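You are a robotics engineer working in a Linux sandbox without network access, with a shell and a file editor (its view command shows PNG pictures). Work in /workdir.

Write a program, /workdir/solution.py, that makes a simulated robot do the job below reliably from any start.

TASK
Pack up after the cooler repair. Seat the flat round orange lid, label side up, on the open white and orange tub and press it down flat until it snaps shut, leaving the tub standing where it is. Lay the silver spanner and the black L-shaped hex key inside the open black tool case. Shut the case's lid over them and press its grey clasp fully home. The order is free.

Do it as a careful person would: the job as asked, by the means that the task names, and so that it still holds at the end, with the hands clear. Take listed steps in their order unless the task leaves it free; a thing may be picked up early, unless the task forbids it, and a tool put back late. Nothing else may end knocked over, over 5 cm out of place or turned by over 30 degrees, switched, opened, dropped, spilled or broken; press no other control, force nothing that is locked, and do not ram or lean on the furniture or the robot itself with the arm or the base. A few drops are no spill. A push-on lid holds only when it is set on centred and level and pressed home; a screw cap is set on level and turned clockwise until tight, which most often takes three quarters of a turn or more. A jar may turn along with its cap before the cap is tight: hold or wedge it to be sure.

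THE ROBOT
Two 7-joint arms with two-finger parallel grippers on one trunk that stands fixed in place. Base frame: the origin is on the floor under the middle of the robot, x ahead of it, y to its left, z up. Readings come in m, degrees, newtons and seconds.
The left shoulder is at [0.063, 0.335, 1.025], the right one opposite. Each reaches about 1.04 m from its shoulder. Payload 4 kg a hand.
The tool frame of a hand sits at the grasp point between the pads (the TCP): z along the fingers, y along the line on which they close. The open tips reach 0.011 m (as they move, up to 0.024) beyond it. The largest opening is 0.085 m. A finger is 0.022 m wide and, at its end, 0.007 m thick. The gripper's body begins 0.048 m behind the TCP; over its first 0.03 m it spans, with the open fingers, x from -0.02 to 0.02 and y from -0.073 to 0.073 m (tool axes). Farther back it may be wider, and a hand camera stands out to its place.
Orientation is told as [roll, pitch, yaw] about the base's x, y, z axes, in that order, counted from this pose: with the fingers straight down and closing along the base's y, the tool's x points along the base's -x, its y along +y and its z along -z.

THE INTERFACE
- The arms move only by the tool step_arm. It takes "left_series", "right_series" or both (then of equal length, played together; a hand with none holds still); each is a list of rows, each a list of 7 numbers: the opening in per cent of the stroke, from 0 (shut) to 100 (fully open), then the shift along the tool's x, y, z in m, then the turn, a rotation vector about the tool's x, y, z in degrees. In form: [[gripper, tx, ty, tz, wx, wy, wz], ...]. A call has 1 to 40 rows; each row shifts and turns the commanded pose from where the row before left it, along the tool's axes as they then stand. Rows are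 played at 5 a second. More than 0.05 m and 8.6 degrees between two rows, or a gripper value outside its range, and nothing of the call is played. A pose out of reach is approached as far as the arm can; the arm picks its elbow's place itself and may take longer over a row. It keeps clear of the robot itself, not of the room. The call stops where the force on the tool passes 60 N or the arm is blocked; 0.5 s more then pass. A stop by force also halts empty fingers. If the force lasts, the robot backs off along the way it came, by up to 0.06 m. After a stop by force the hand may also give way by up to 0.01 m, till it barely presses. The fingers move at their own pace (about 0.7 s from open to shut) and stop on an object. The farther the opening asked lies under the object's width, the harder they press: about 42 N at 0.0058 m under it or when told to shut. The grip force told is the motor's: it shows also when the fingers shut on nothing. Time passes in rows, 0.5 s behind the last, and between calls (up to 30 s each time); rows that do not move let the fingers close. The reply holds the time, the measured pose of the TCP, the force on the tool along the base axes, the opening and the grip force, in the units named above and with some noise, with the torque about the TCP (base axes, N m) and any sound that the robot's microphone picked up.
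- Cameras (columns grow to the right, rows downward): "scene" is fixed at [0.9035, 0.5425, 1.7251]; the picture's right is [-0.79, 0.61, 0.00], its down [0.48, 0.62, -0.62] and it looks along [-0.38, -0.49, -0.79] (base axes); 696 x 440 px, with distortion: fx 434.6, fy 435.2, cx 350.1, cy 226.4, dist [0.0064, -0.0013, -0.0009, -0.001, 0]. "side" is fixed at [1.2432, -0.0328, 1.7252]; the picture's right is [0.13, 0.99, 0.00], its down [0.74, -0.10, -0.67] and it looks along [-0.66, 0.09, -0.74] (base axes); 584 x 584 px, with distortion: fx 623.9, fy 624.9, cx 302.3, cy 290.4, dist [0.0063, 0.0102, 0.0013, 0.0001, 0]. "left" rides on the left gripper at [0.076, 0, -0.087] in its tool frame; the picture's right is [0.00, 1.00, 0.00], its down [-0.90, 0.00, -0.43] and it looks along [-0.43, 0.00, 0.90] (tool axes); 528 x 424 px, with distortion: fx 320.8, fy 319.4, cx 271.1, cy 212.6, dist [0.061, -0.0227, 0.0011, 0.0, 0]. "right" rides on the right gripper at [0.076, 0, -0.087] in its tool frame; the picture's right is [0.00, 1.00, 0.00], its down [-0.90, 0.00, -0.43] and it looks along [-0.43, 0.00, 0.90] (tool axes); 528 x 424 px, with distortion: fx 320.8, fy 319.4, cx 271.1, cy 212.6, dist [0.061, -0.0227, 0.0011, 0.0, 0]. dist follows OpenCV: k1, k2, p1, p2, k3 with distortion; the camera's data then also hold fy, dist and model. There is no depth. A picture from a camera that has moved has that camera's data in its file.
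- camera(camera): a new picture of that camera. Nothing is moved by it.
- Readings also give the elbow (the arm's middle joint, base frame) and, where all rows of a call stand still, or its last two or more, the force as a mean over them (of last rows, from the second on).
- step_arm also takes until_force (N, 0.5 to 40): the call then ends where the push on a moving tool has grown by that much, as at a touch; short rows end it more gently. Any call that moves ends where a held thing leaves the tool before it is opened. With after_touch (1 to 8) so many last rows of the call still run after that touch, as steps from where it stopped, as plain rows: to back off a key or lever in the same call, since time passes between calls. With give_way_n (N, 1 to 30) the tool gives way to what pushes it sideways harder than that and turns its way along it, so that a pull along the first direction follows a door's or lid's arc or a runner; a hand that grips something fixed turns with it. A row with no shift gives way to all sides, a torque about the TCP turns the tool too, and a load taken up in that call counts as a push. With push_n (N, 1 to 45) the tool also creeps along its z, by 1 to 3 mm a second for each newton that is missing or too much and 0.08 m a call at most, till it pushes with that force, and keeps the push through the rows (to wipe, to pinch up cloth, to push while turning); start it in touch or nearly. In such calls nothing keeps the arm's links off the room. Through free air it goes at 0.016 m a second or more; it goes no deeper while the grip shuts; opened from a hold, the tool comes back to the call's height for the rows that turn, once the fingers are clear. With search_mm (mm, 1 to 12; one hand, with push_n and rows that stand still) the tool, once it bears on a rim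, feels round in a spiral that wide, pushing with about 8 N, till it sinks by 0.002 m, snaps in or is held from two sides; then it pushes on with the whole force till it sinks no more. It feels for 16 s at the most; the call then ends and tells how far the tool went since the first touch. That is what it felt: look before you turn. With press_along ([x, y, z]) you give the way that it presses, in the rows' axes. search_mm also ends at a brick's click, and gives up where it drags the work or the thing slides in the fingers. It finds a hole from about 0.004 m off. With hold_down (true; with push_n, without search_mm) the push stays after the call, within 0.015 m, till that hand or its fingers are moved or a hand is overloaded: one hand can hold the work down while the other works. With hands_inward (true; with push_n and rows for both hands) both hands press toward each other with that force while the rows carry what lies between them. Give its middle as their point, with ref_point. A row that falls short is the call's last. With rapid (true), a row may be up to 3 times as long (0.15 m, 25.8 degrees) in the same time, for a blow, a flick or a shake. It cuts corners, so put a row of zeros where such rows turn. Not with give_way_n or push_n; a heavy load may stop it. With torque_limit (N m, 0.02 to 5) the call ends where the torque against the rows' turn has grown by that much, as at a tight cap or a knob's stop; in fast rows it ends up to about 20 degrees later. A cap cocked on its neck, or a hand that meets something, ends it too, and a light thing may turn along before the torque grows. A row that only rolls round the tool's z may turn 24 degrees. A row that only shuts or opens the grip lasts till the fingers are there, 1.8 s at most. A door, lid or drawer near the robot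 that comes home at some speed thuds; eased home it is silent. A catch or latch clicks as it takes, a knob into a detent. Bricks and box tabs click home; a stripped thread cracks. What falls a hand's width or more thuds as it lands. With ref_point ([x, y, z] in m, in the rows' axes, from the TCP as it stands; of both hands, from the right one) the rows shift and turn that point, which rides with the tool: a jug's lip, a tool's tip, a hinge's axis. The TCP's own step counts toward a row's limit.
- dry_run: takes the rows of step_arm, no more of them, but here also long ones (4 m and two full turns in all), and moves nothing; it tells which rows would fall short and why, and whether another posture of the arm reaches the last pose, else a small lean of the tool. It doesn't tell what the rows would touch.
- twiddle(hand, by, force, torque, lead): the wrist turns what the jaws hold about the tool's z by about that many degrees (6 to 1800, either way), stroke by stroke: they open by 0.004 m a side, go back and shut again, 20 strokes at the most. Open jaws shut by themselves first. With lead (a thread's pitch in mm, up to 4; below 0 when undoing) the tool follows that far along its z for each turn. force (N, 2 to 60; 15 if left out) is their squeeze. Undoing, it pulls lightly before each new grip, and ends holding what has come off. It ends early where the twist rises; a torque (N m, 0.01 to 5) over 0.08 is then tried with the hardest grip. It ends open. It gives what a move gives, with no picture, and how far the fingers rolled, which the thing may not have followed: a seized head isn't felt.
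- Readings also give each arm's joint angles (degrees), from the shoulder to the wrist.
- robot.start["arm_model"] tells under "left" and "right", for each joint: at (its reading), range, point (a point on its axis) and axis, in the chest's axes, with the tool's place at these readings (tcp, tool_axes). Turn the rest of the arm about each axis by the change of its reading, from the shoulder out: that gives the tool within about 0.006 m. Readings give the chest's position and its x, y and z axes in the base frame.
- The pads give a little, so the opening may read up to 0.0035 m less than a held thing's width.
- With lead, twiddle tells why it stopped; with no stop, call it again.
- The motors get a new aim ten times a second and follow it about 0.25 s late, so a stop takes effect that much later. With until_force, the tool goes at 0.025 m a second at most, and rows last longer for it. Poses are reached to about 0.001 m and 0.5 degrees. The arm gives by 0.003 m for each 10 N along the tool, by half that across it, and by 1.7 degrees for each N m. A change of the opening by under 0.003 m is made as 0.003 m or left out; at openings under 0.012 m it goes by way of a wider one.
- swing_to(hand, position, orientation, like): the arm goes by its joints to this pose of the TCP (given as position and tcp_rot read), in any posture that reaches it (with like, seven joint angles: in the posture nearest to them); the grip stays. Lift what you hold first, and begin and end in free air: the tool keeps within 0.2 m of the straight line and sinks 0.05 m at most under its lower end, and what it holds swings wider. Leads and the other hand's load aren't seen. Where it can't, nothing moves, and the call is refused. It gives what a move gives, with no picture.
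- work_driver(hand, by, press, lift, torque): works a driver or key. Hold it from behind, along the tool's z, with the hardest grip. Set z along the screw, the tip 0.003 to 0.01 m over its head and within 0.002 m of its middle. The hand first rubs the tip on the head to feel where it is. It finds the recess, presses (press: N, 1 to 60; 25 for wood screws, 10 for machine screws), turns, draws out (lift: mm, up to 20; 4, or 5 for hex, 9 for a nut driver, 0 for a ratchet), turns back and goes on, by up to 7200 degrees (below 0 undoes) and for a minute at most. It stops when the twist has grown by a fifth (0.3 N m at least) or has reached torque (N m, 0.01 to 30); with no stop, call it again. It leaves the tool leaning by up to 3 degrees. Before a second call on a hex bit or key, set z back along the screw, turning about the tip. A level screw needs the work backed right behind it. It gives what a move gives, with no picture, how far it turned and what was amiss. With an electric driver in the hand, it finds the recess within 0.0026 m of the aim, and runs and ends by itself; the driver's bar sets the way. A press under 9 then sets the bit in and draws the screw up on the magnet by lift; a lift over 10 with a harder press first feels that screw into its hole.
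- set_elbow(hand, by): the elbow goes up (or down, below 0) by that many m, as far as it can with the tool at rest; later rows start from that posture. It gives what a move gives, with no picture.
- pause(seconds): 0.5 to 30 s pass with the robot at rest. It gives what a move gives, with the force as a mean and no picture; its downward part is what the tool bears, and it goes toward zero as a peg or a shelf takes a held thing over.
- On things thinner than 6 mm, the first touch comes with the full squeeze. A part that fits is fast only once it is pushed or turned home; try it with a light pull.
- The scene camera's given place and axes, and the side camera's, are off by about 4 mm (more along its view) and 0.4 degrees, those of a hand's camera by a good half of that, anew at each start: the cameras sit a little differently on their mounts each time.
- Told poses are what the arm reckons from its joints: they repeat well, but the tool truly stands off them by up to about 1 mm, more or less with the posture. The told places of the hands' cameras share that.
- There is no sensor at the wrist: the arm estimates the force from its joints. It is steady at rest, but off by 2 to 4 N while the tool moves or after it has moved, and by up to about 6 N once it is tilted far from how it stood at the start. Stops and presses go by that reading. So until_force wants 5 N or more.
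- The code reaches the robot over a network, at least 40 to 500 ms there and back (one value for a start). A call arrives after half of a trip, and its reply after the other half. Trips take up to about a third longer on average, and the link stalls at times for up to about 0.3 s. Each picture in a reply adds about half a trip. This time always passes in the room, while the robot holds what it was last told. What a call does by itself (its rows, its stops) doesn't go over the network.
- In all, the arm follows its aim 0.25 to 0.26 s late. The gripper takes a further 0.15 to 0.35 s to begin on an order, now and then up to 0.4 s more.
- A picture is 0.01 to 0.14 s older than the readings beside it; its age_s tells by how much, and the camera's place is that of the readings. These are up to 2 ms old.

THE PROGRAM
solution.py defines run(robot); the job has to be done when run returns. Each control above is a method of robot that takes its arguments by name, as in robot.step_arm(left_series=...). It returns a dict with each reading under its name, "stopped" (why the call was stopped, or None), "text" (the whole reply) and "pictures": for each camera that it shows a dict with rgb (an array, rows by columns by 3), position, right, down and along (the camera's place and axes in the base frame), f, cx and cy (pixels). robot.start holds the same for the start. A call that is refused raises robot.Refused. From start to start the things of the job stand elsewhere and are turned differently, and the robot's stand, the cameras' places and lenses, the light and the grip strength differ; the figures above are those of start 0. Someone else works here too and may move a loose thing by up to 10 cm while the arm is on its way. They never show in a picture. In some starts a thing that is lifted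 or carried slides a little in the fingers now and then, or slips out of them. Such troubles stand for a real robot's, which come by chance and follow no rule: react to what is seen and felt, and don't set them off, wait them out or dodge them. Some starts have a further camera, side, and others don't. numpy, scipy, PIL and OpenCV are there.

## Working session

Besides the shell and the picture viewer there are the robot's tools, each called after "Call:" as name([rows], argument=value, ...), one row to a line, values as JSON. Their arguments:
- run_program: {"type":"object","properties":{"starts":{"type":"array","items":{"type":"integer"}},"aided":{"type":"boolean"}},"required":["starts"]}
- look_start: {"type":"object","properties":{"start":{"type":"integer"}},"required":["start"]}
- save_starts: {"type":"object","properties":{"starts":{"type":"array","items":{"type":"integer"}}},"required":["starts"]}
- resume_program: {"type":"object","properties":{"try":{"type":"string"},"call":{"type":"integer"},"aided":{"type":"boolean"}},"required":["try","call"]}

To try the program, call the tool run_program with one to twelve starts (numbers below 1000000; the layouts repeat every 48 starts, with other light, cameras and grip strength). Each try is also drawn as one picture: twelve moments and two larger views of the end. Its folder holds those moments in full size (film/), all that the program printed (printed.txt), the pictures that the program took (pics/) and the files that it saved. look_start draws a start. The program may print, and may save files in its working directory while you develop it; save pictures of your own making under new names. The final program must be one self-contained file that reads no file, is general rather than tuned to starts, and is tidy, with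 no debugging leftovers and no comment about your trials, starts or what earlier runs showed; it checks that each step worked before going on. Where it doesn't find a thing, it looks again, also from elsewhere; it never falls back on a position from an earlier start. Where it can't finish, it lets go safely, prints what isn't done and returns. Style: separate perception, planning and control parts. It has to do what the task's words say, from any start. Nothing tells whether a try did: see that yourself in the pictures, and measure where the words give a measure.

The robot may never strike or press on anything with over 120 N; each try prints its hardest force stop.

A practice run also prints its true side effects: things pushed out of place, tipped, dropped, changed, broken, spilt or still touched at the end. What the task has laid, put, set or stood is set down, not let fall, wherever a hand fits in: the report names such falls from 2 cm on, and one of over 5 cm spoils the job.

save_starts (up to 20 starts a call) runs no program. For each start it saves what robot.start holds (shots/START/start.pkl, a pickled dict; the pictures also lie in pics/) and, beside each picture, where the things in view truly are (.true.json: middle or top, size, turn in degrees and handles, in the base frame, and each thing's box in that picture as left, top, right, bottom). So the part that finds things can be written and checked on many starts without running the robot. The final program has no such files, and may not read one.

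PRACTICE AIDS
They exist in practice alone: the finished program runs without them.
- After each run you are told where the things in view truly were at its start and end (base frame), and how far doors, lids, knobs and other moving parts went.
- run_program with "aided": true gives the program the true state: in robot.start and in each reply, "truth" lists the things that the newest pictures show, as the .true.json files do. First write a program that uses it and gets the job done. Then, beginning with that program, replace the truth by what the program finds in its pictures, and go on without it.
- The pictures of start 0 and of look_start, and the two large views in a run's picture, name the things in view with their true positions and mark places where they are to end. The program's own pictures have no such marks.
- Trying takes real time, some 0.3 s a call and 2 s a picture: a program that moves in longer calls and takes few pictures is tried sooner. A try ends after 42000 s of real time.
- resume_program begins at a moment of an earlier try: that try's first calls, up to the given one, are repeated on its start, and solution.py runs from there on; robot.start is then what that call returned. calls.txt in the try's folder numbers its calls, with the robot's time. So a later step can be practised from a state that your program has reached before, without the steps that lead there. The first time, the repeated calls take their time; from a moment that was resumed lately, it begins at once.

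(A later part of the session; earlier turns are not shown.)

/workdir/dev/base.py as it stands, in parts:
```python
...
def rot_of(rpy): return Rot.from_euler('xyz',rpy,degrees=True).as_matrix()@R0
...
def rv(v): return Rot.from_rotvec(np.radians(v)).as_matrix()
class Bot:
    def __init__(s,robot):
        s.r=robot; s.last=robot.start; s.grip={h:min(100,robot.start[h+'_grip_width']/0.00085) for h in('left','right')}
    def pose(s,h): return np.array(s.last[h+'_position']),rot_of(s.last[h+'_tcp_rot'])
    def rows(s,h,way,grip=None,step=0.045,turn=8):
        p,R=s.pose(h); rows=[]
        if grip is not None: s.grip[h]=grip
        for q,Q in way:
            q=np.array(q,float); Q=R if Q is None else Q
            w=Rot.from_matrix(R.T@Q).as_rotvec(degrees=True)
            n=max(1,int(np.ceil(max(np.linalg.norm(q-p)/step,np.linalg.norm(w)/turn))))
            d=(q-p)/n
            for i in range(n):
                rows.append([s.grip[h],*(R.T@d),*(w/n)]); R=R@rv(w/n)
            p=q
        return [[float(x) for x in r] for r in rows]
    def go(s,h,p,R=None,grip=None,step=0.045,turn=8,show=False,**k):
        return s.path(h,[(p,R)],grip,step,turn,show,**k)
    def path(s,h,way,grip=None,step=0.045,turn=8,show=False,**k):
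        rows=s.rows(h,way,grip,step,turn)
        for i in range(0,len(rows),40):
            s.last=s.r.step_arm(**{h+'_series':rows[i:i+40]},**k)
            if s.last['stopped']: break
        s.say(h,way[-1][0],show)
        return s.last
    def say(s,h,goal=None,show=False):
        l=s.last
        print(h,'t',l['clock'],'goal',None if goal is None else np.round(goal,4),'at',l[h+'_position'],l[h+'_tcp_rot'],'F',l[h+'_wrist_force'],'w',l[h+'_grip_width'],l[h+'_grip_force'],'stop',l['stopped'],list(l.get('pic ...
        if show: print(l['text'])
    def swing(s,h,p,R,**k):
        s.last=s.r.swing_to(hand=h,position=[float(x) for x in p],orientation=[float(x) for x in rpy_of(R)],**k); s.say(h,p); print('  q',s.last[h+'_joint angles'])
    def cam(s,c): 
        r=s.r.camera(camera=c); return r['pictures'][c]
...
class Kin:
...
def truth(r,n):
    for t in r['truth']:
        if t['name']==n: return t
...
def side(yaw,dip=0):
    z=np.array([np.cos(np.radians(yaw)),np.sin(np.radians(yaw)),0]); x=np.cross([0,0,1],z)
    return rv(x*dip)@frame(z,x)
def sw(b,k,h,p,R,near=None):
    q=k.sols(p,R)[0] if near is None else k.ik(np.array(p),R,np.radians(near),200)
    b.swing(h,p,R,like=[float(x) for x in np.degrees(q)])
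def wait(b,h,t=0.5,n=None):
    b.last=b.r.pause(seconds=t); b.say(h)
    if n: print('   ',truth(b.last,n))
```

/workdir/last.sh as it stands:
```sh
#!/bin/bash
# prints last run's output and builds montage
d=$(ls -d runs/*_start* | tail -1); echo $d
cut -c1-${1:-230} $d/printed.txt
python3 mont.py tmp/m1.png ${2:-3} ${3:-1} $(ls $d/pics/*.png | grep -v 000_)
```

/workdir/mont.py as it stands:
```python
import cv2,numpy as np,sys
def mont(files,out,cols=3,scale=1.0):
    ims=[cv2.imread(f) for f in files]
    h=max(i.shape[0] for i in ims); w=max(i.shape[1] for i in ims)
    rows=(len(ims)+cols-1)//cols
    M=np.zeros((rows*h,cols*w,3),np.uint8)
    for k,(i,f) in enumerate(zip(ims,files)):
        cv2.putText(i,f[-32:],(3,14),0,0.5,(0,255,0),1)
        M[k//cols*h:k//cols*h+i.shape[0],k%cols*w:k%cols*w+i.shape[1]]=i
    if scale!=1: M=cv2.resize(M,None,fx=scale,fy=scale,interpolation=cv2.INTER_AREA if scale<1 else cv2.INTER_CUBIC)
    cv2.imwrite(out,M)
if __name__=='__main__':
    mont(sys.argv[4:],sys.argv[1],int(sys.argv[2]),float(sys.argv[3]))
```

View /workdir/tmp/m1.png

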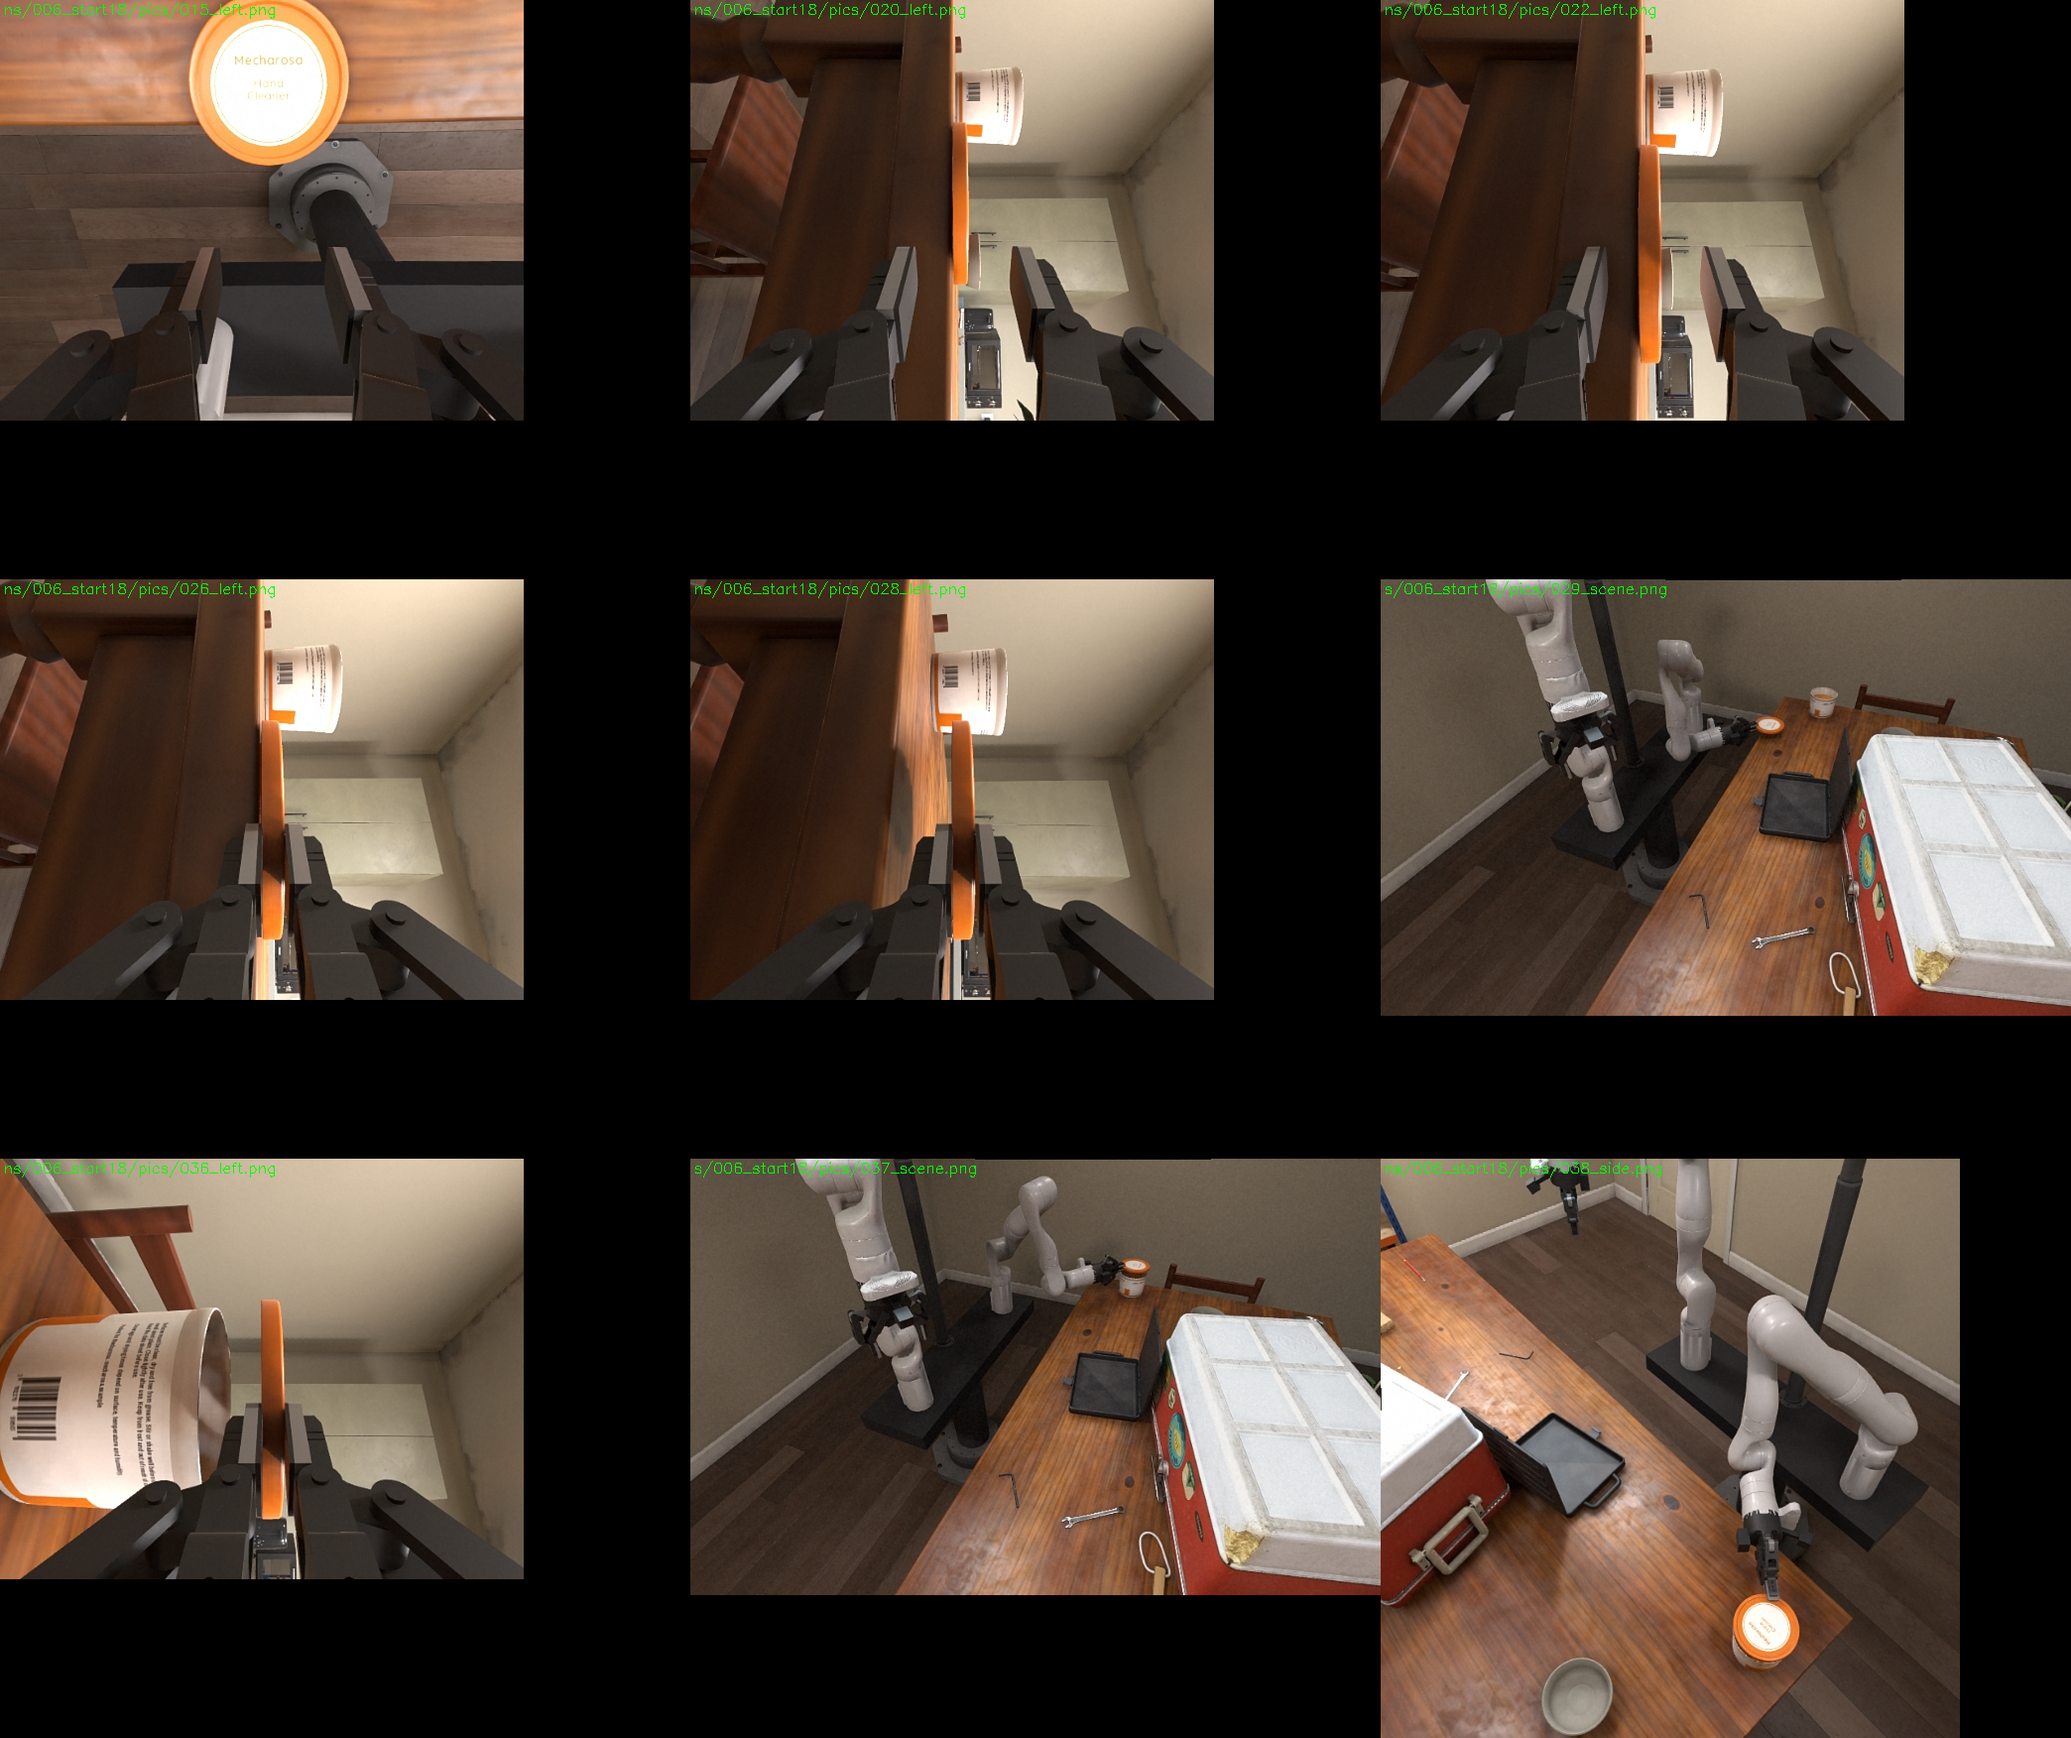

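```bash
cd /workdir; cat > dev/e4.py <<'E'
def run(robot):
    b=Bot(robot); h='left'; k=Kin(robot.start,h); b.grip[h]=0
    wait(b,h,0.5,'lid')
    c=np.array(truth(b.last,'lid')['centre']); tub=np.array(truth(b.last,'hand cleaner tub')['centre'])
    p,S=b.pose(h); off=S.T@(c-p)
    a=np.radians(25); u=np.array([np.cos(a),np.sin(a),0]); w=np.cross([0,0,1],u)
    S2=rv(w*6)@side(50)
    def at(d,z): return np.r_[tub[:2],z]+d*u-S2@off
    b.go(h,at(0.004,0.99),S2,step=0.01); wait(b,h,0.5,'lid')
    for z in (0.982,0.979,0.977):
        b.go(h,at(0.004,z),S2,step=0.004); wait(b,h,0.5,'lid'); b.cam(h)
    for d in (0.002,0.0,-0.002):
        b.go(h,at(d,0.977),S2,step=0.004); wait(b,h,0.5,'lid'); print(truth(b.last,'hand cleaner tub')['centre'])
    b.cam(h)
    b.go(h,at(-0.002,0.977),S2,grip=16); wait(b,h,0.5,'lid'); b.cam(h)
    b.go(h,at(-0.03,0.977),S2,step=0.004); wait(b,h,0.5,'lid'); b.cam(h)
    b.go(h,at(-0.06,0.975),side(50),grip=80); b.cam(h);wait(b,h,0.5,'lid'); print(truth(b.last,'hand cleaner tub')['centre'])
    b.go(h,at(-0.06,1.1),side(50))
    R=rot_of([0,0,195])
    sw(b,k,h,np.r_[tub[:2],1.08],R)
    b.cam(h)
    b.go(h,np.r_[tub[:2],1.012],R,grip=0)
    b.go(h,np.r_[tub[:2],0.98],R,until_force=6,step=0.004); wait(b,h,0.5,'lid')
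    z=b.pose(h)[0][2]
    for i in range(14):
        b.last=robot.step_arm(left_series=[[0,0,0,0.001,0,0,0]]); b.say(h); print(truth(b.last,'lid'), [l for l in b.last['text'].split('\n') if 'sound' in l or 'click' in l])
    b.go(h,np.r_[tub[:2],1.08],R); b.cam(h);wait(b,h,0.5,'lid')
E
cat dev/base.py dev/e4.py > solution.py
```

```text
(no output)
```

Call:
resume_program(try="006_start18", call=31, aided=true)

```text
start 18: the program ran to its end; ended at 104 s after 51 calls; force stops 0; side effects: none; picture: runs/007_start18/film.png
truly, at the start (base frame, m): hand cleaner tub middle [0.617, 0.458, 0.925], turned 171.0 degrees; spanner middle [0.746, -0.582, 0.883], turned -144.0 degrees; tool case top [0.665, -0.162, 0.884], turned -169.0 degrees; hex key middle [0.54, -0.596, 0.882], turned 123.0 degrees; tool case lid middle [0.769, -0.141, 1.01], turned to 92.1 degrees (shut 0.0, open 105.0); tool case clasp middle [0.55, -0.185, 0.889], turned to 75.0 degrees (shut 0.0, open 75.0); lid middle [0.52, 0.22, 0.885], turned -90.0 degrees
truly, at the end (base frame, m): hand cleaner tub middle [0.619, 0.457, 0.925], turned 170.0 degrees; spanner middle [0.746, -0.582, 0.883], turned -144.0 degrees; tool case top [0.665, -0.162, 0.884], turned -169.0 degrees; hex key middle [0.54, -0.596, 0.882], turned 123.0 degrees; tool case lid middle [0.769, -0.141, 1.01], turned to 92.1 degrees (shut 0.0, open 105.0); tool case clasp middle [0.55, -0.185, 0.889], turned to 75.0 degrees (shut 0.0, open 75.0); lid middle [0.619, 0.445, 0.972], turned -108.0 degrees; stoneware bowl middle [0.93, 0.31, 0.903], turned -90.0 degrees
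truly, parts that move: tool case lid turns from 0 (shut) to 105 (open) degrees: 92.1 at the start, 92.1 to 92.1 on the way, 92.1 at the end; tool case clasp turns from 0 (shut) to 75 (open) degrees: 75 at the start, 75 to 75 on the way, 75 at the end
centre': [0.619, 0.446, 0.973], 'size': [0.118, 0.118, 0.01], 'yaw': -108.0, 'tilt': 1, 'foot_top_z': [0.967, 0.98]} []
left t 96.4 goal None at [0.6172, 0.4578, 1.0025] [0.0, 0.3, -165.0] F [-2.3, 0.5, 10.8] w 0.0 13.3 stop None []
{'name': 'lid', 'centre': [0.619, 0.446, 0.973], 'size': [0.118, 0.118, 0.01], 'yaw': -108.0, 'tilt': 1, 'foot_top_z': [0.967, 0.98]} []
left t 97.2 goal None at [0.6173, 0.4578, 1.0025] [0.0, 0.4, -165.0] F [-2.7, 0.4, 12.0] w 0.0 13.1 stop None []
{'name': 'lid', 'centre': [0.619, 0.446, 0.974], 'size': [0.118, 0.118, 0.01], 'yaw': -108.0, 'tilt': 1, 'foot_top_z': [0.967, 0.98]} []
left t 98.0 goal None at [0.6177, 0.458, 1.0023] [0.0, 0.4, -165.0] F [-3.0, 0.4, 13.5] w 0.0 13.7 stop None []
{'name': 'lid', 'centre': [0.619, 0.446, 0.974], 'size': [0.118, 0.118, 0.01], 'yaw': -108.0, 'tilt': 1, 'foot_top_z': [0.967, 0.98]} []
left t 98.8 goal None at [0.6178, 0.458, 1.0023] [0.0, 0.4, -165.0] F [-3.4, 0.2, 14.9] w 0.0 13.4 stop None []
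{'name': 'lid', 'centre': [0.619, 0.446, 0.974], 'size': [0.118, 0.118, 0.01], 'yaw': -108.0, 'tilt': 1, 'foot_top_z': [0.967, 0.98]} []
left t 99.5 goal None at [0.6179, 0.458, 1.0023] [0.0, 0.6, -165.0] F [-2.0, 0.9, 15.9] w 0.0 12.8 stop None []
{'name': 'lid', 'centre': [0.619, 0.446, 0.974], 'size': [0.118, 0.118, 0.01], 'yaw': -108.0, 'tilt': 1, 'foot_top_z': [0.967, 0.98]} []
left t 100.3 goal None at [0.618, 0.458, 1.0023] [0.0, 0.6, -165.0] F [-2.3, 0.8, 17.5] w 0.0 13.1 stop None []
{'name': 'lid', 'centre': [0.619, 0.446, 0.974], 'size': [0.118, 0.118, 0.01], 'yaw': -108.0, 'tilt': 1, 'foot_top_z': [0.967, 0.98]} []
left t 101.0 goal None at [0.618, 0.458, 1.0023] [0.0, 0.7, -165.0] F [-2.6, 0.7, 18.7] w 0.0 13.2 stop None []
{'name': 'lid', 'centre': [0.62, 0.446, 0.974], 'size': [0.118, 0.118, 0.01], 'yaw': -108.0, 'tilt': 1, 'foot_top_z': [0.967, 0.98]} []
left t 101.8 goal None at [0.6181, 0.4579, 1.0023] [0.0, 0.7, -165.0] F [-2.7, 0.7, 20.2] w 0.0 13.2 stop None []
{'name': 'lid', 'centre': [0.62, 0.446, 0.974], 'size': [0.118, 0.118, 0.01], 'yaw': -108.0, 'tilt': 1, 'foot_top_z': [0.967, 0.98]} []
left t 102.8 goal [0.617 0.458 1.08 ] at [0.6164, 0.4582, 1.0658] [0.0, -0.4, -165.0] F [-1.6, -0.1, -1.7] w 0.0 18.0 stop None []
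left t 104.0 goal None at [0.6165, 0.4581, 1.0661] [0.0, -0.4, -165.0] F [-1.7, -0.2, -1.3] w 0.0 18.6 stop None []
    {'name': 'lid', 'centre': [0.619, 0.445, 0.972], 'size': [0.118, 0.118, 0.01], 'yaw': -108.0, 'tilt': 6, 'foot_top_z': [0.959, 0.986]}
```

```bash
cd /workdir; ./last.sh 230 4 0.9 | sed "s/'size': \[0.118, 0.118, 0.01\], //"
```

```text
runs/007_start18
left t 56.2 goal None at [0.5592, 0.4194, 0.9986] [89.9, -0.3, -39.8] F [-5.2, 1.3, 0.0] w 0.0095 23.1 stop None []
    {'name': 'lid', 'centre': [0.617, 0.459, 0.998], 'yaw': -90.0, 'tilt': 1, 'foot_top_z': [0.991, 1.004]}
left t 57.0 goal [0.5631 0.4205 0.9978] at [0.5638, 0.4202, 0.998] [84.5, 2.7, -40.1] F [-4.6, 2.0, -0.3] w 0.0095 22.7 stop None []
left t 58.1 goal None at [0.5634, 0.4203, 0.998] [84.6, 2.6, -40.1] F [-4.5, 1.8, 0.0] w 0.0095 23.0 stop None []
    {'name': 'lid', 'centre': [0.621, 0.46, 0.99], 'yaw': -90.0, 'tilt': 7, 'foot_top_z': [0.975, 1.004]}
left t 59.2 goal [0.5631 0.4205 0.9898] at [0.5636, 0.4203, 0.9895] [84.6, 2.6, -40.1] F [-5.4, 2.6, 0.7] w 0.0095 22.9 stop None []
left t 60.3 goal None at [0.5636, 0.4203, 0.9897] [84.6, 2.6, -40.1] F [-5.2, 2.6, 0.7] w 0.0095 22.7 stop None []
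    {'name': 'lid', 'centre': [0.621, 0.46, 0.981], 'yaw': -90.0, 'tilt': 7, 'foot_top_z': [0.967, 0.996]}
left t 61.2 goal [0.5631 0.4205 0.9868] at [0.5622, 0.4205, 0.9884] [84.7, 2.6, -40.1] F [-7.2, 2.3, 4.2] w 0.0095 22.8 stop None []
left t 62.2 goal None at [0.5621, 0.4205, 0.9884] [84.7, 2.5, -40.1] F [-7.3, 2.6, 4.0] w 0.0095 22.7 stop None []
    {'name': 'lid', 'centre': [0.62, 0.46, 0.98], 'yaw': -90.0, 'tilt': 7, 'foot_top_z': [0.965, 0.994]}
left t 63.1 goal [0.5631 0.4205 0.9848] at [0.562, 0.4205, 0.9883] [85.1, 2.3, -40.0] F [-9.8, 2.1, 11.4] w 0.0095 22.7 stop None []
left t 64.2 goal None at [0.562, 0.4205, 0.9883] [85.1, 2.4, -40.0] F [-9.8, 2.1, 11.5] w 0.0095 22.6 stop None []
    {'name': 'lid', 'centre': [0.62, 0.46, 0.98], 'yaw': -90.0, 'tilt': 7, 'foot_top_z': [0.966, 0.994]}
left t 65.1 goal [0.5613 0.4196 0.9848] at [0.562, 0.4207, 0.9882] [84.8, 1.9, -40.2] F [-7.9, 2.5, 16.5] w 0.0095 22.9 stop None []
left t 66.1 goal None at [0.562, 0.4207, 0.9882] [84.9, 1.9, -40.2] F [-7.7, 2.5, 16.5] w 0.0095 22.7 stop None []
    {'name': 'lid', 'centre': [0.62, 0.46, 0.98], 'yaw': -90.0, 'tilt': 7, 'foot_top_z': [0.966, 0.994]}
[0.617, 0.458, 0.925]
left t 67.1 goal [0.5595 0.4188 0.9848] at [0.5616, 0.4201, 0.9882] [84.9, 2.3, -40.1] F [-2.8, 4.2, 21.4] w 0.0095 22.3 stop None []
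left t 68.2 goal None at [0.5616, 0.4201, 0.9882] [84.9, 2.3, -40.2] F [-2.9, 4.3, 21.2] w 0.0095 22.7 stop None []
    {'name': 'lid', 'centre': [0.619, 0.459, 0.98], 'yaw': -90.0, 'tilt': 7, 'foot_top_z': [0.966, 0.994]}
[0.617, 0.458, 0.925]
left t 69.1 goal [0.5576 0.4179 0.9848] at [0.5584, 0.4171, 0.9874] [85.0, 2.2, -40.0] F [-3.0, 3.3, 25.8] w 0.0095 22.8 stop None []
left t 70.2 goal None at [0.5583, 0.4171, 0.9874] [85.0, 2.2, -40.0] F [-3.3, 3.2, 26.1] w 0.0095 23.2 stop None []
    {'name': 'lid', 'centre': [0.616, 0.457, 0.979], 'yaw': -90.0, 'tilt': 7, 'foot_top_z': [0.965, 0.994]}
[0.615, 0.456, 0.927]
left t 71.8 goal [0.5576 0.4179 0.9848] at [0.5569, 0.4178, 0.9865] [84.6, 2.4, -40.2] F [-5.3, 1.5, 30.6] w 0.0163 12.5 stop None []
left t 72.8 goal None at [0.5565, 0.4176, 0.9862] [84.7, 2.5, -40.1] F [-4.1, 1.8, 29.3] w 0.0184 0.9 stop None []
    {'name': 'lid', 'centre': [0.615, 0.458, 0.98], 'yaw': -90.0, 'tilt': 8, 'foot_top_z': [0.965, 0.996]}
left t 75.4 goal [0.5323 0.4061 0.9848] at [0.5306, 0.4048, 0.9796] [83.7, 3.1, -40.4] F [-9.3, -0.6, 19.3] w 0.0129 6.6 stop None []
left t 76.5 goal None at [0.5305, 0.4048, 0.9796] [83.6, 3.1, -40.3] F [-9.4, -0.8, 19.0] w 0.0129 6.2 stop None []
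    {'name': 'lid', 'centre': [0.592, 0.444, 0.99], 'yaw': -92.0, 'tilt': 15, 'foot_top_z': [0.965, 1.016]}
left t 77.9 goal [0.5051 0.3934 0.9828] at [0.5057, 0.3938, 0.9745] [88.7, 0.7, -40.3] F [-4.9, 2.4, 0.0] w 0.0677 0.0 stop None []
left t 79.0 goal None at [0.5058, 0.3937, 0.9746] [88.7, 0.6, -40.3] F [-4.8, 2.3, 0.1] w 0.0677 0.0 stop None []
    {'name': 'lid', 'centre': [0.619, 0.446, 0.972], 'yaw': -108.0, 'tilt': 6, 'foot_top_z': [0.96, 0.985]}
[0.619, 0.457, 0.925]
left t 80.2 goal [0.5051 0.3934 1.1078] at [0.5046, 0.3929, 1.1079] [90.0, 0.0, -39.9] F [-4.6, 1.9, -1.3] w 0.0677 0.1 stop None []
left t 86.6 goal [0.617 0.458 1.08 ] at [0.6167, 0.4583, 1.0804] [0.0, -0.1, -165.2] F [-1.9, 0.3, -0.5] w 0.0677 0.2 stop None []
  q [-9.9, 37.9, 8.2, 46.2, -5.1, 96.3, 1.0]
left t 88.4 goal [0.617 0.458 1.012] at [0.6179, 0.4575, 1.0115] [-0.1, -0.1, -164.6] F [-0.9, 1.4, -0.4] w 0.0 18.8 stop None []
left t 89.9 goal [0.617 0.458 0.98 ] at [0.6174, 0.4581, 1.0026] [-0.1, 0.4, -165.0] F [-0.6, 0.5, 0.7] w 0.0 19.3 stop stopped in row 5 (left hand): the force on the tool changed by as much as was asked; the commanded pose now li
left t 91.0 goal None at [0.6175, 0.4581, 1.0027] [-0.1, 0.4, -165.0] F [-0.8, 0.7, 0.4] w 0.0 18.4 stop None []
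    {'name': 'lid', 'centre': [0.619, 0.446, 0.974], 'yaw': -108.0, 'tilt': 1, 'foot_top_z': [0.967, 0.98]}
left t 91.8 goal None at [0.6168, 0.4577, 1.0027] [-0.1, 0.5, -165.0] F [-0.1, 0.9, 1.7] w 0.0 18.8 stop None []
{'name': 'lid', 'centre': [0.618, 0.446, 0.973], 'yaw': -108.0, 'tilt': 2, 'foot_top_z': [0.966, 0.98]} []
left t 92.5 goal None at [0.6168, 0.4577, 1.0026] [-0.1, 0.5, -165.0] F [-0.9, 0.8, 3.9] w 0.0 13.3 stop None []
{'name': 'lid', 'centre': [0.618, 0.446, 0.973], 'yaw': -108.0, 'tilt': 2, 'foot_top_z': [0.967, 0.98]} []
left t 93.3 goal None at [0.6168, 0.4577, 1.0026] [-0.1, 0.5, -165.0] F [-1.2, 0.8, 5.2] w 0.0 12.9 stop None []
{'name': 'lid', 'centre': [0.618, 0.446, 0.973], 'yaw': -108.0, 'tilt': 2, 'foot_top_z': [0.967, 0.98]} []
left t 94.1 goal None at [0.617, 0.4578, 1.0026] [0.0, 0.2, -165.0] F [-1.7, 0.7, 6.8] w 0.0 13.6 stop None []
{'name': 'lid', 'centre': [0.618, 0.446, 0.973], 'yaw': -108.0, 'tilt': 1, 'foot_top_z': [0.967, 0.98]} []
left t 94.8 goal None at [0.617, 0.4578, 1.0025] [0.0, 0.2, -165.0] F [-1.8, 0.6, 7.9] w 0.0 13.5 stop None []
{'name': 'lid', 'centre': [0.619, 0.446, 0.973], 'yaw': -108.0, 'tilt': 1, 'foot_top_z': [0.967, 0.98]} []
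left t 95.6 goal None at [0.6171, 0.4578, 1.0025] [0.0, 0.3, -165.0] F [-2.3, 0.4, 9.2] w 0.0 13.0 stop None []
{'name': 'lid', 'centre': [0.619, 0.446, 0.973], 'yaw': -108.0, 'tilt': 1, 'foot_top_z': [0.967, 0.98]} []
left t 96.4 goal None at [0.6172, 0.4578, 1.0025] [0.0, 0.3, -165.0] F [-2.3, 0.5, 10.8] w 0.0 13.3 stop None []
{'name': 'lid', 'centre': [0.619, 0.446, 0.973], 'yaw': -108.0, 'tilt': 1, 'foot_top_z': [0.967, 0.98]} []
left t 97.2 goal None at [0.6173, 0.4578, 1.0025] [0.0, 0.4, -165.0] F [-2.7, 0.4, 12.0] w 0.0 13.1 stop None []
{'name': 'lid', 'centre': [0.619, 0.446, 0.974], 'yaw': -108.0, 'tilt': 1, 'foot_top_z': [0.967, 0.98]} []
left t 98.0 goal None at [0.6177, 0.458, 1.0023] [0.0, 0.4, -165.0] F [-3.0, 0.4, 13.5] w 0.0 13.7 stop None []
{'name': 'lid', 'centre': [0.619, 0.446, 0.974], 'yaw': -108.0, 'tilt': 1, 'foot_top_z': [0.967, 0.98]} []
left t 98.8 goal None at [0.6178, 0.458, 1.0023] [0.0, 0.4, -165.0] F [-3.4, 0.2, 14.9] w 0.0 13.4 stop None []
{'name': 'lid', 'centre': [0.619, 0.446, 0.974], 'yaw': -108.0, 'tilt': 1, 'foot_top_z': [0.967, 0.98]} []
left t 99.5 goal None at [0.6179, 0.458, 1.0023] [0.0, 0.6, -165.0] F [-2.0, 0.9, 15.9] w 0.0 12.8 stop None []
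{'name': 'lid', 'centre': [0.619, 0.446, 0.974], 'yaw': -108.0, 'tilt': 1, 'foot_top_z': [0.967, 0.98]} []
left t 100.3 goal None at [0.618, 0.458, 1.0023] [0.0, 0.6, -165.0] F [-2.3, 0.8, 17.5] w 0.0 13.1 stop None []
{'name': 'lid', 'centre': [0.619, 0.446, 0.974], 'yaw': -108.0, 'tilt': 1, 'foot_top_z': [0.967, 0.98]} []
left t 101.0 goal None at [0.618, 0.458, 1.0023] [0.0, 0.7, -165.0] F [-2.6, 0.7, 18.7] w 0.0 13.2 stop None []
{'name': 'lid', 'centre': [0.62, 0.446, 0.974], 'yaw': -108.0, 'tilt': 1, 'foot_top_z': [0.967, 0.98]} []
left t 101.8 goal None at [0.6181, 0.4579, 1.0023] [0.0, 0.7, -165.0] F [-2.7, 0.7, 20.2] w 0.0 13.2 stop None []
{'name': 'lid', 'centre': [0.62, 0.446, 0.974], 'yaw': -108.0, 'tilt': 1, 'foot_top_z': [0.967, 0.98]} []
left t 102.8 goal [0.617 0.458 1.08 ] at [0.6164, 0.4582, 1.0658] [0.0, -0.4, -165.0] F [-1.6, -0.1, -1.7] w 0.0 18.0 stop None []
left t 104.0 goal None at [0.6165, 0.4581, 1.0661] [0.0, -0.4, -165.0] F [-1.7, -0.2, -1.3] w 0.0 18.6 stop None []
    {'name': 'lid', 'centre': [0.619, 0.445, 0.972], 'yaw': -108.0, 'tilt': 6, 'foot_top_z': [0.959, 0.986]}
```

View /workdir/tmp/m1.png

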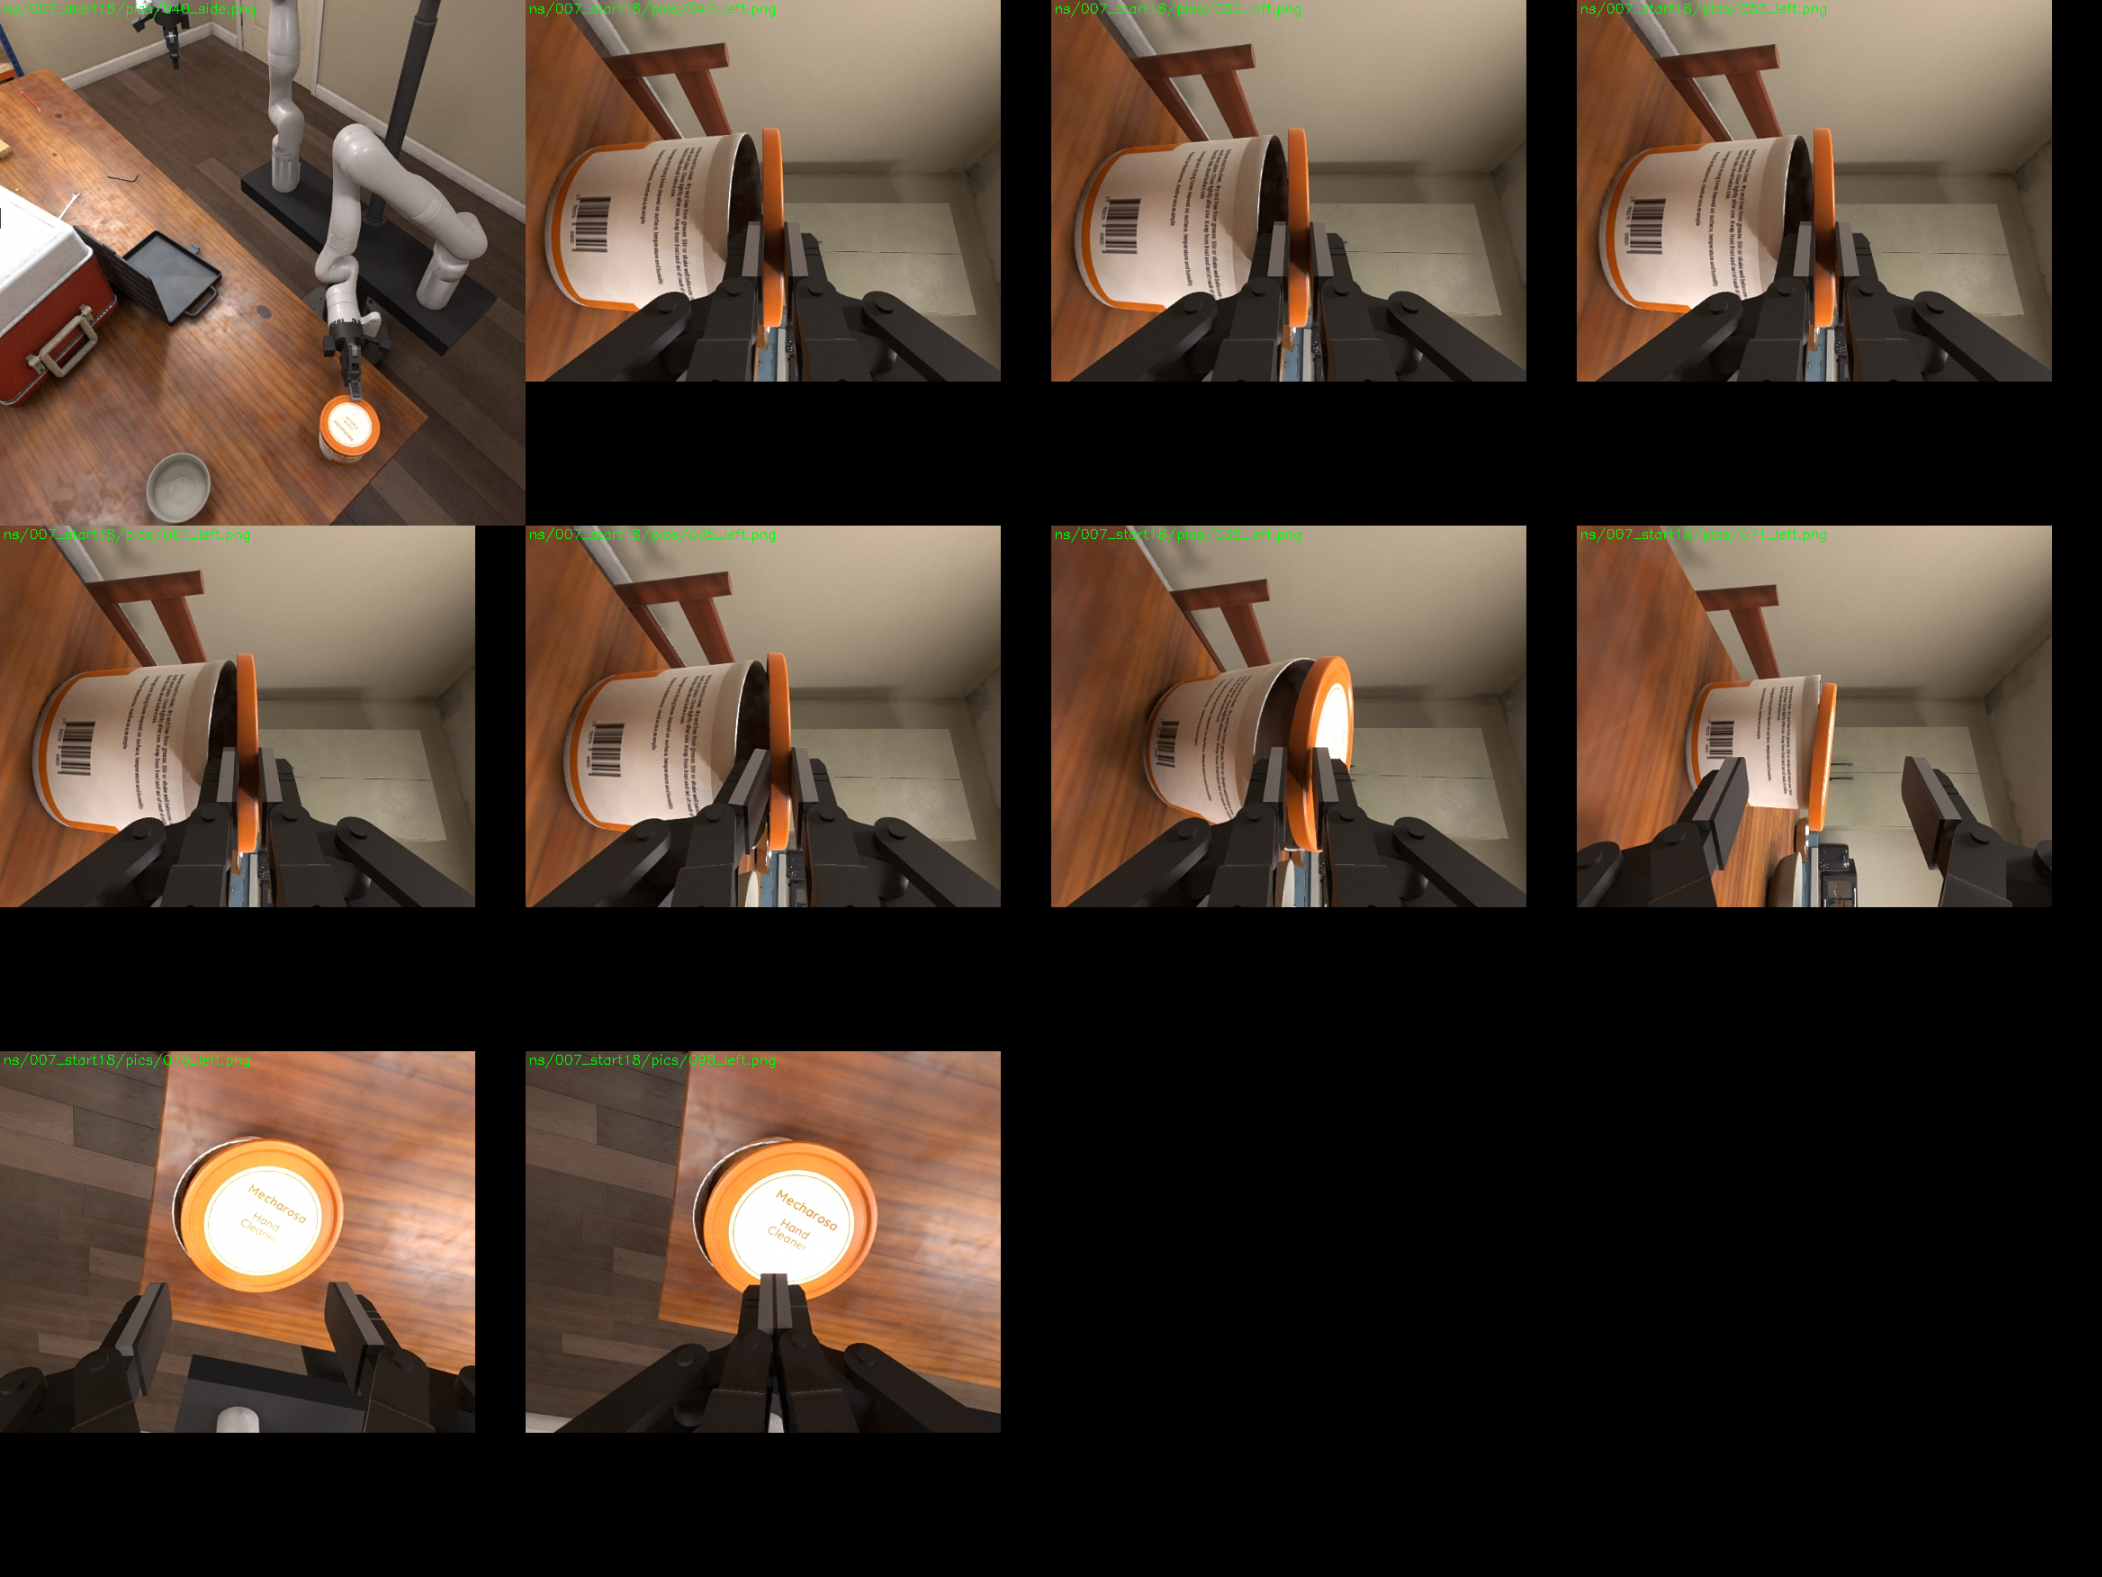

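```bash
cd /workdir; python3 - <<'E'
s=open('dev/base.py').read()
s=s.replace("""        p,R=s.pose(h); rows=[]
""","""        p,R=s.cmd.get(h) or s.pose(h); rows=[]
""").replace("s.r=robot; s.last","s.cmd={}; s.r=robot; s.last")
s=s.replace("""            if s.last['stopped']: break
        s.say(h,way[-1][0],show)""","""            if s.last['stopped']: break
        s.cmd[h]=None if s.last['stopped'] else (np.array(way[-1][0],float),way[-1][1])
        s.say(h,way[-1][0],show)""")
s=s.replace("s.say(h,p); print('  q'","s.cmd[h]=(np.array(p,float),R); s.say(h,p); print('  q'")
a=s.index("        print(h,'t'"); e=s.index("        if show:")
s=s[:a]+"""        snd=[x for x in l['text'].split('\\n') if not x.startswith(('left','right','clock','chest','stopped'))]
        t=''
        for n in s.watch:
            o=truth(l,n) if 'truth' in l else None
            if o: t+=f" | {n[-5:]} {o.get('centre')} {o.get('tilt',o.get('now'))}"
        print(h[0],l['clock'],l[h+'_position'],'F',l[h+'_wrist_force'],'w',l[h+'_grip_width'],'STOP' if l['stopped'] else '','MISS' if goal is not None and np.linalg.norm(np.array(goal)-l[h+'_position'])>0.004 else '',snd or '',t)
"""+s[e:]
s=s.replace("class Bot:\n","class Bot:\n    watch=[]\n")
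open('dev/base.py','w').write(s)
E
cat > dev/e4.py <<'E'
def run(robot):
    b=Bot(robot); h='left'; k=Kin(robot.start,h); b.grip[h]=0; b.watch=['lid','hand cleaner tub']
    wait(b,h)
    c=np.array(truth(b.last,'lid')['centre']); tub=np.array(truth(b.last,'hand cleaner tub')['centre'])
    p,S=b.pose(h); off=S.T@(c-p)
    u=S[:,2]*[1,1,0]
    def at(d,z): return np.r_[tub[:2],z]+d*u-S@off
    b.go(h,at(-0.016,0.99),S,step=0.01)
    for z in (0.978,0.975,0.973):
        b.go(h,at(-0.016,z),S,step=0.004)
    b.cam(h)
    b.go(h,at(-0.016,0.973),S,grip=45); wait(b,h); b.cam(h)
    b.go(h,at(-0.05,0.969),S,step=0.01);
    # line the closed tips up with the tub's middle
    def tip(d): return np.r_[tub[:2],0.968]-u*(0.059+0.0244-d)
    b.go(h,tip(-0.03),S,grip=0); wait(b,h); b.cam(h)
    for d in (-0.016,-0.01,-0.006,-0.004,-0.002,0,0.001,0.002): b.go(h,tip(d),S,step=0.002)
    b.cam(h)
    b.go(h,tip(-0.03),S,grip=80); wait(b,h); b.cam(h)
    b.go(h,tip(-0.04)+[0,0,0.14],S)
    R=rot_of([0,0,195])
    sw(b,k,h,np.r_[tub[:2],1.08],R)
    b.cam(h)
    b.go(h,np.r_[tub[:2],1.012],R,grip=0)
    b.go(h,np.r_[tub[:2],0.98],R,until_force=6,step=0.004)
    z=b.pose(h)[0][2]
    for i in range(12):
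        b.go(h,np.r_[tub[:2],z-0.0015*(i+1)],R)
    b.go(h,np.r_[tub[:2],1.08],R,grip=100); b.cam(h);wait(b,h,0.5,'lid')
E
cat dev/base.py dev/e4.py > solution.py
```

```text
(no output)
```

Call:
resume_program(try="006_start18", call=31, aided=true)

```text
start 18: the program ran to its end; ended at 101 s after 45 calls; force stops 0; side effects: none; picture: runs/008_start18/film.png
truly, at the start (base frame, m): hand cleaner tub middle [0.617, 0.458, 0.925], turned 171.0 degrees; spanner middle [0.746, -0.582, 0.883], turned -144.0 degrees; tool case top [0.665, -0.162, 0.884], turned -169.0 degrees; hex key middle [0.54, -0.596, 0.882], turned 123.0 degrees; tool case lid middle [0.769, -0.141, 1.01], turned to 92.1 degrees (shut 0.0, open 105.0); tool case clasp middle [0.55, -0.185, 0.889], turned to 75.0 degrees (shut 0.0, open 75.0); lid middle [0.52, 0.22, 0.885], turned -90.0 degrees
truly, at the end (base frame, m): hand cleaner tub middle [0.617, 0.458, 0.925], turned 171.0 degrees; spanner middle [0.746, -0.582, 0.883], turned -144.0 degrees; tool case top [0.665, -0.162, 0.884], turned -169.0 degrees; hex key middle [0.54, -0.596, 0.882], turned 123.0 degrees; tool case lid middle [0.769, -0.141, 1.01], turned to 92.1 degrees (shut 0.0, open 105.0); tool case clasp middle [0.55, -0.185, 0.889], turned to 75.0 degrees (shut 0.0, open 75.0); lid middle [0.617, 0.458, 0.969], turned -91.0 degrees; stoneware bowl middle [0.93, 0.31, 0.903], turned -90.0 degrees
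truly, parts that move: tool case lid turns from 0 (shut) to 105 (open) degrees: 92.1 at the start, 92.1 to 92.1 on the way, 92.1 at the end; tool case clasp turns from 0 (shut) to 75 (open) degrees: 75 at the start, 75 to 75 on the way, 75 at the end
17, 0.458, 0.925] 0
l 78.4 [0.538, 0.3625, 1.109] F [-5.1, 1.7, -0.5] w 0.068     | lid [0.617, 0.458, 0.969] 0 | r tub [0.617, 0.458, 0.925] 0
l 85.1 [0.6172, 0.4578, 1.0793] F [-2.0, -1.3, -0.1] w 0.068     | lid [0.617, 0.458, 0.969] 0 | r tub [0.617, 0.458, 0.925] 0
  q [-10.1, 38.1, 7.7, 46.0, -4.9, 96.4, 0.6]
l 86.7 [0.6167, 0.4583, 1.0116] F [-1.2, 0.3, 0.3] w 0.0     | lid [0.617, 0.458, 0.969] 0 | r tub [0.617, 0.458, 0.925] 0
l 88.5 [0.6169, 0.4576, 0.9984] F [-1.1, 0.7, 0.6] w 0.0 STOP MISS   | lid [0.617, 0.458, 0.969] 0 | r tub [0.617, 0.458, 0.925] 0
l 89.3 [0.617, 0.4579, 0.9983] F [-2.4, -0.7, 3.4] w 0.0     | lid [0.617, 0.458, 0.969] 0 | r tub [0.617, 0.458, 0.925] 0
l 90.1 [0.617, 0.4579, 0.9983] F [-1.9, 0.3, 4.7] w 0.0     | lid [0.617, 0.458, 0.969] 0 | r tub [0.617, 0.458, 0.925] 0
l 90.8 [0.617, 0.4578, 0.9982] F [-2.1, 0.2, 6.1] w 0.0  MISS   | lid [0.617, 0.458, 0.969] 0 | r tub [0.617, 0.458, 0.925] 0
l 91.6 [0.617, 0.4578, 0.9981] F [-2.5, 0.3, 8.7] w 0.0  MISS   | lid [0.617, 0.458, 0.969] 0 | r tub [0.617, 0.458, 0.925] 0
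l 92.4 [0.617, 0.4578, 0.9981] F [-3.0, 0.1, 10.1] w 0.0  MISS   | lid [0.617, 0.458, 0.969] 0 | r tub [0.617, 0.458, 0.925] 0
l 93.2 [0.6169, 0.4578, 0.998] F [-3.5, 0.0, 12.7] w 0.0  MISS   | lid [0.617, 0.458, 0.969] 0 | r tub [0.617, 0.458, 0.925] 0
l 93.9 [0.6169, 0.4578, 0.998] F [-3.7, -0.1, 14.1] w 0.0  MISS   | lid [0.617, 0.458, 0.969] 0 | r tub [0.617, 0.458, 0.925] 0
l 94.7 [0.6169, 0.4578, 0.9979] F [-4.4, 0.0, 16.7] w 0.0  MISS   | lid [0.617, 0.458, 0.969] 0 | r tub [0.617, 0.458, 0.925] 0
l 95.5 [0.6169, 0.4578, 0.9979] F [-4.6, -0.1, 18.3] w 0.0  MISS   | lid [0.617, 0.458, 0.969] 0 | r tub [0.617, 0.458, 0.925] 0
l 96.2 [0.6169, 0.4581, 0.9979] F [-5.1, -0.2, 20.9] w 0.0  MISS   | lid [0.617, 0.458, 0.969] 0 | r tub [0.617, 0.458, 0.925] 0
l 97.2 [0.6169, 0.4581, 0.9979] F [-5.4, -0.3, 22.3] w 0.0  MISS   | lid [0.617, 0.458, 0.969] 0 | r tub [0.617, 0.458, 0.925] 0
l 98.0 [0.6168, 0.4581, 0.9978] F [-5.8, -1.3, 25.3] w 0.0  MISS   | lid [0.617, 0.458, 0.969] 0 | r tub [0.617, 0.458, 0.925] 0
l 99.6 [0.6168, 0.4583, 1.0802] F [-0.5, -1.3, 0.0] w 0.0853   ['heard: snap']  | lid [0.617, 0.458, 0.969] 0 | r tub [0.617, 0.458, 0.925] 0
l 100.8 [0.6168, 0.4583, 1.08] F [-0.6, -1.2, 0.0] w 0.0853     | lid [0.617, 0.458, 0.969] 0 | r tub [0.617, 0.458, 0.925] 0
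    {'name': 'lid', 'centre': [0.617, 0.458, 0.969], 'size': [0.118, 0.118, 0.01], 'yaw': -91.0, 'tilt': 0, 'foot_top_z': [0.965, 0.974]}
```

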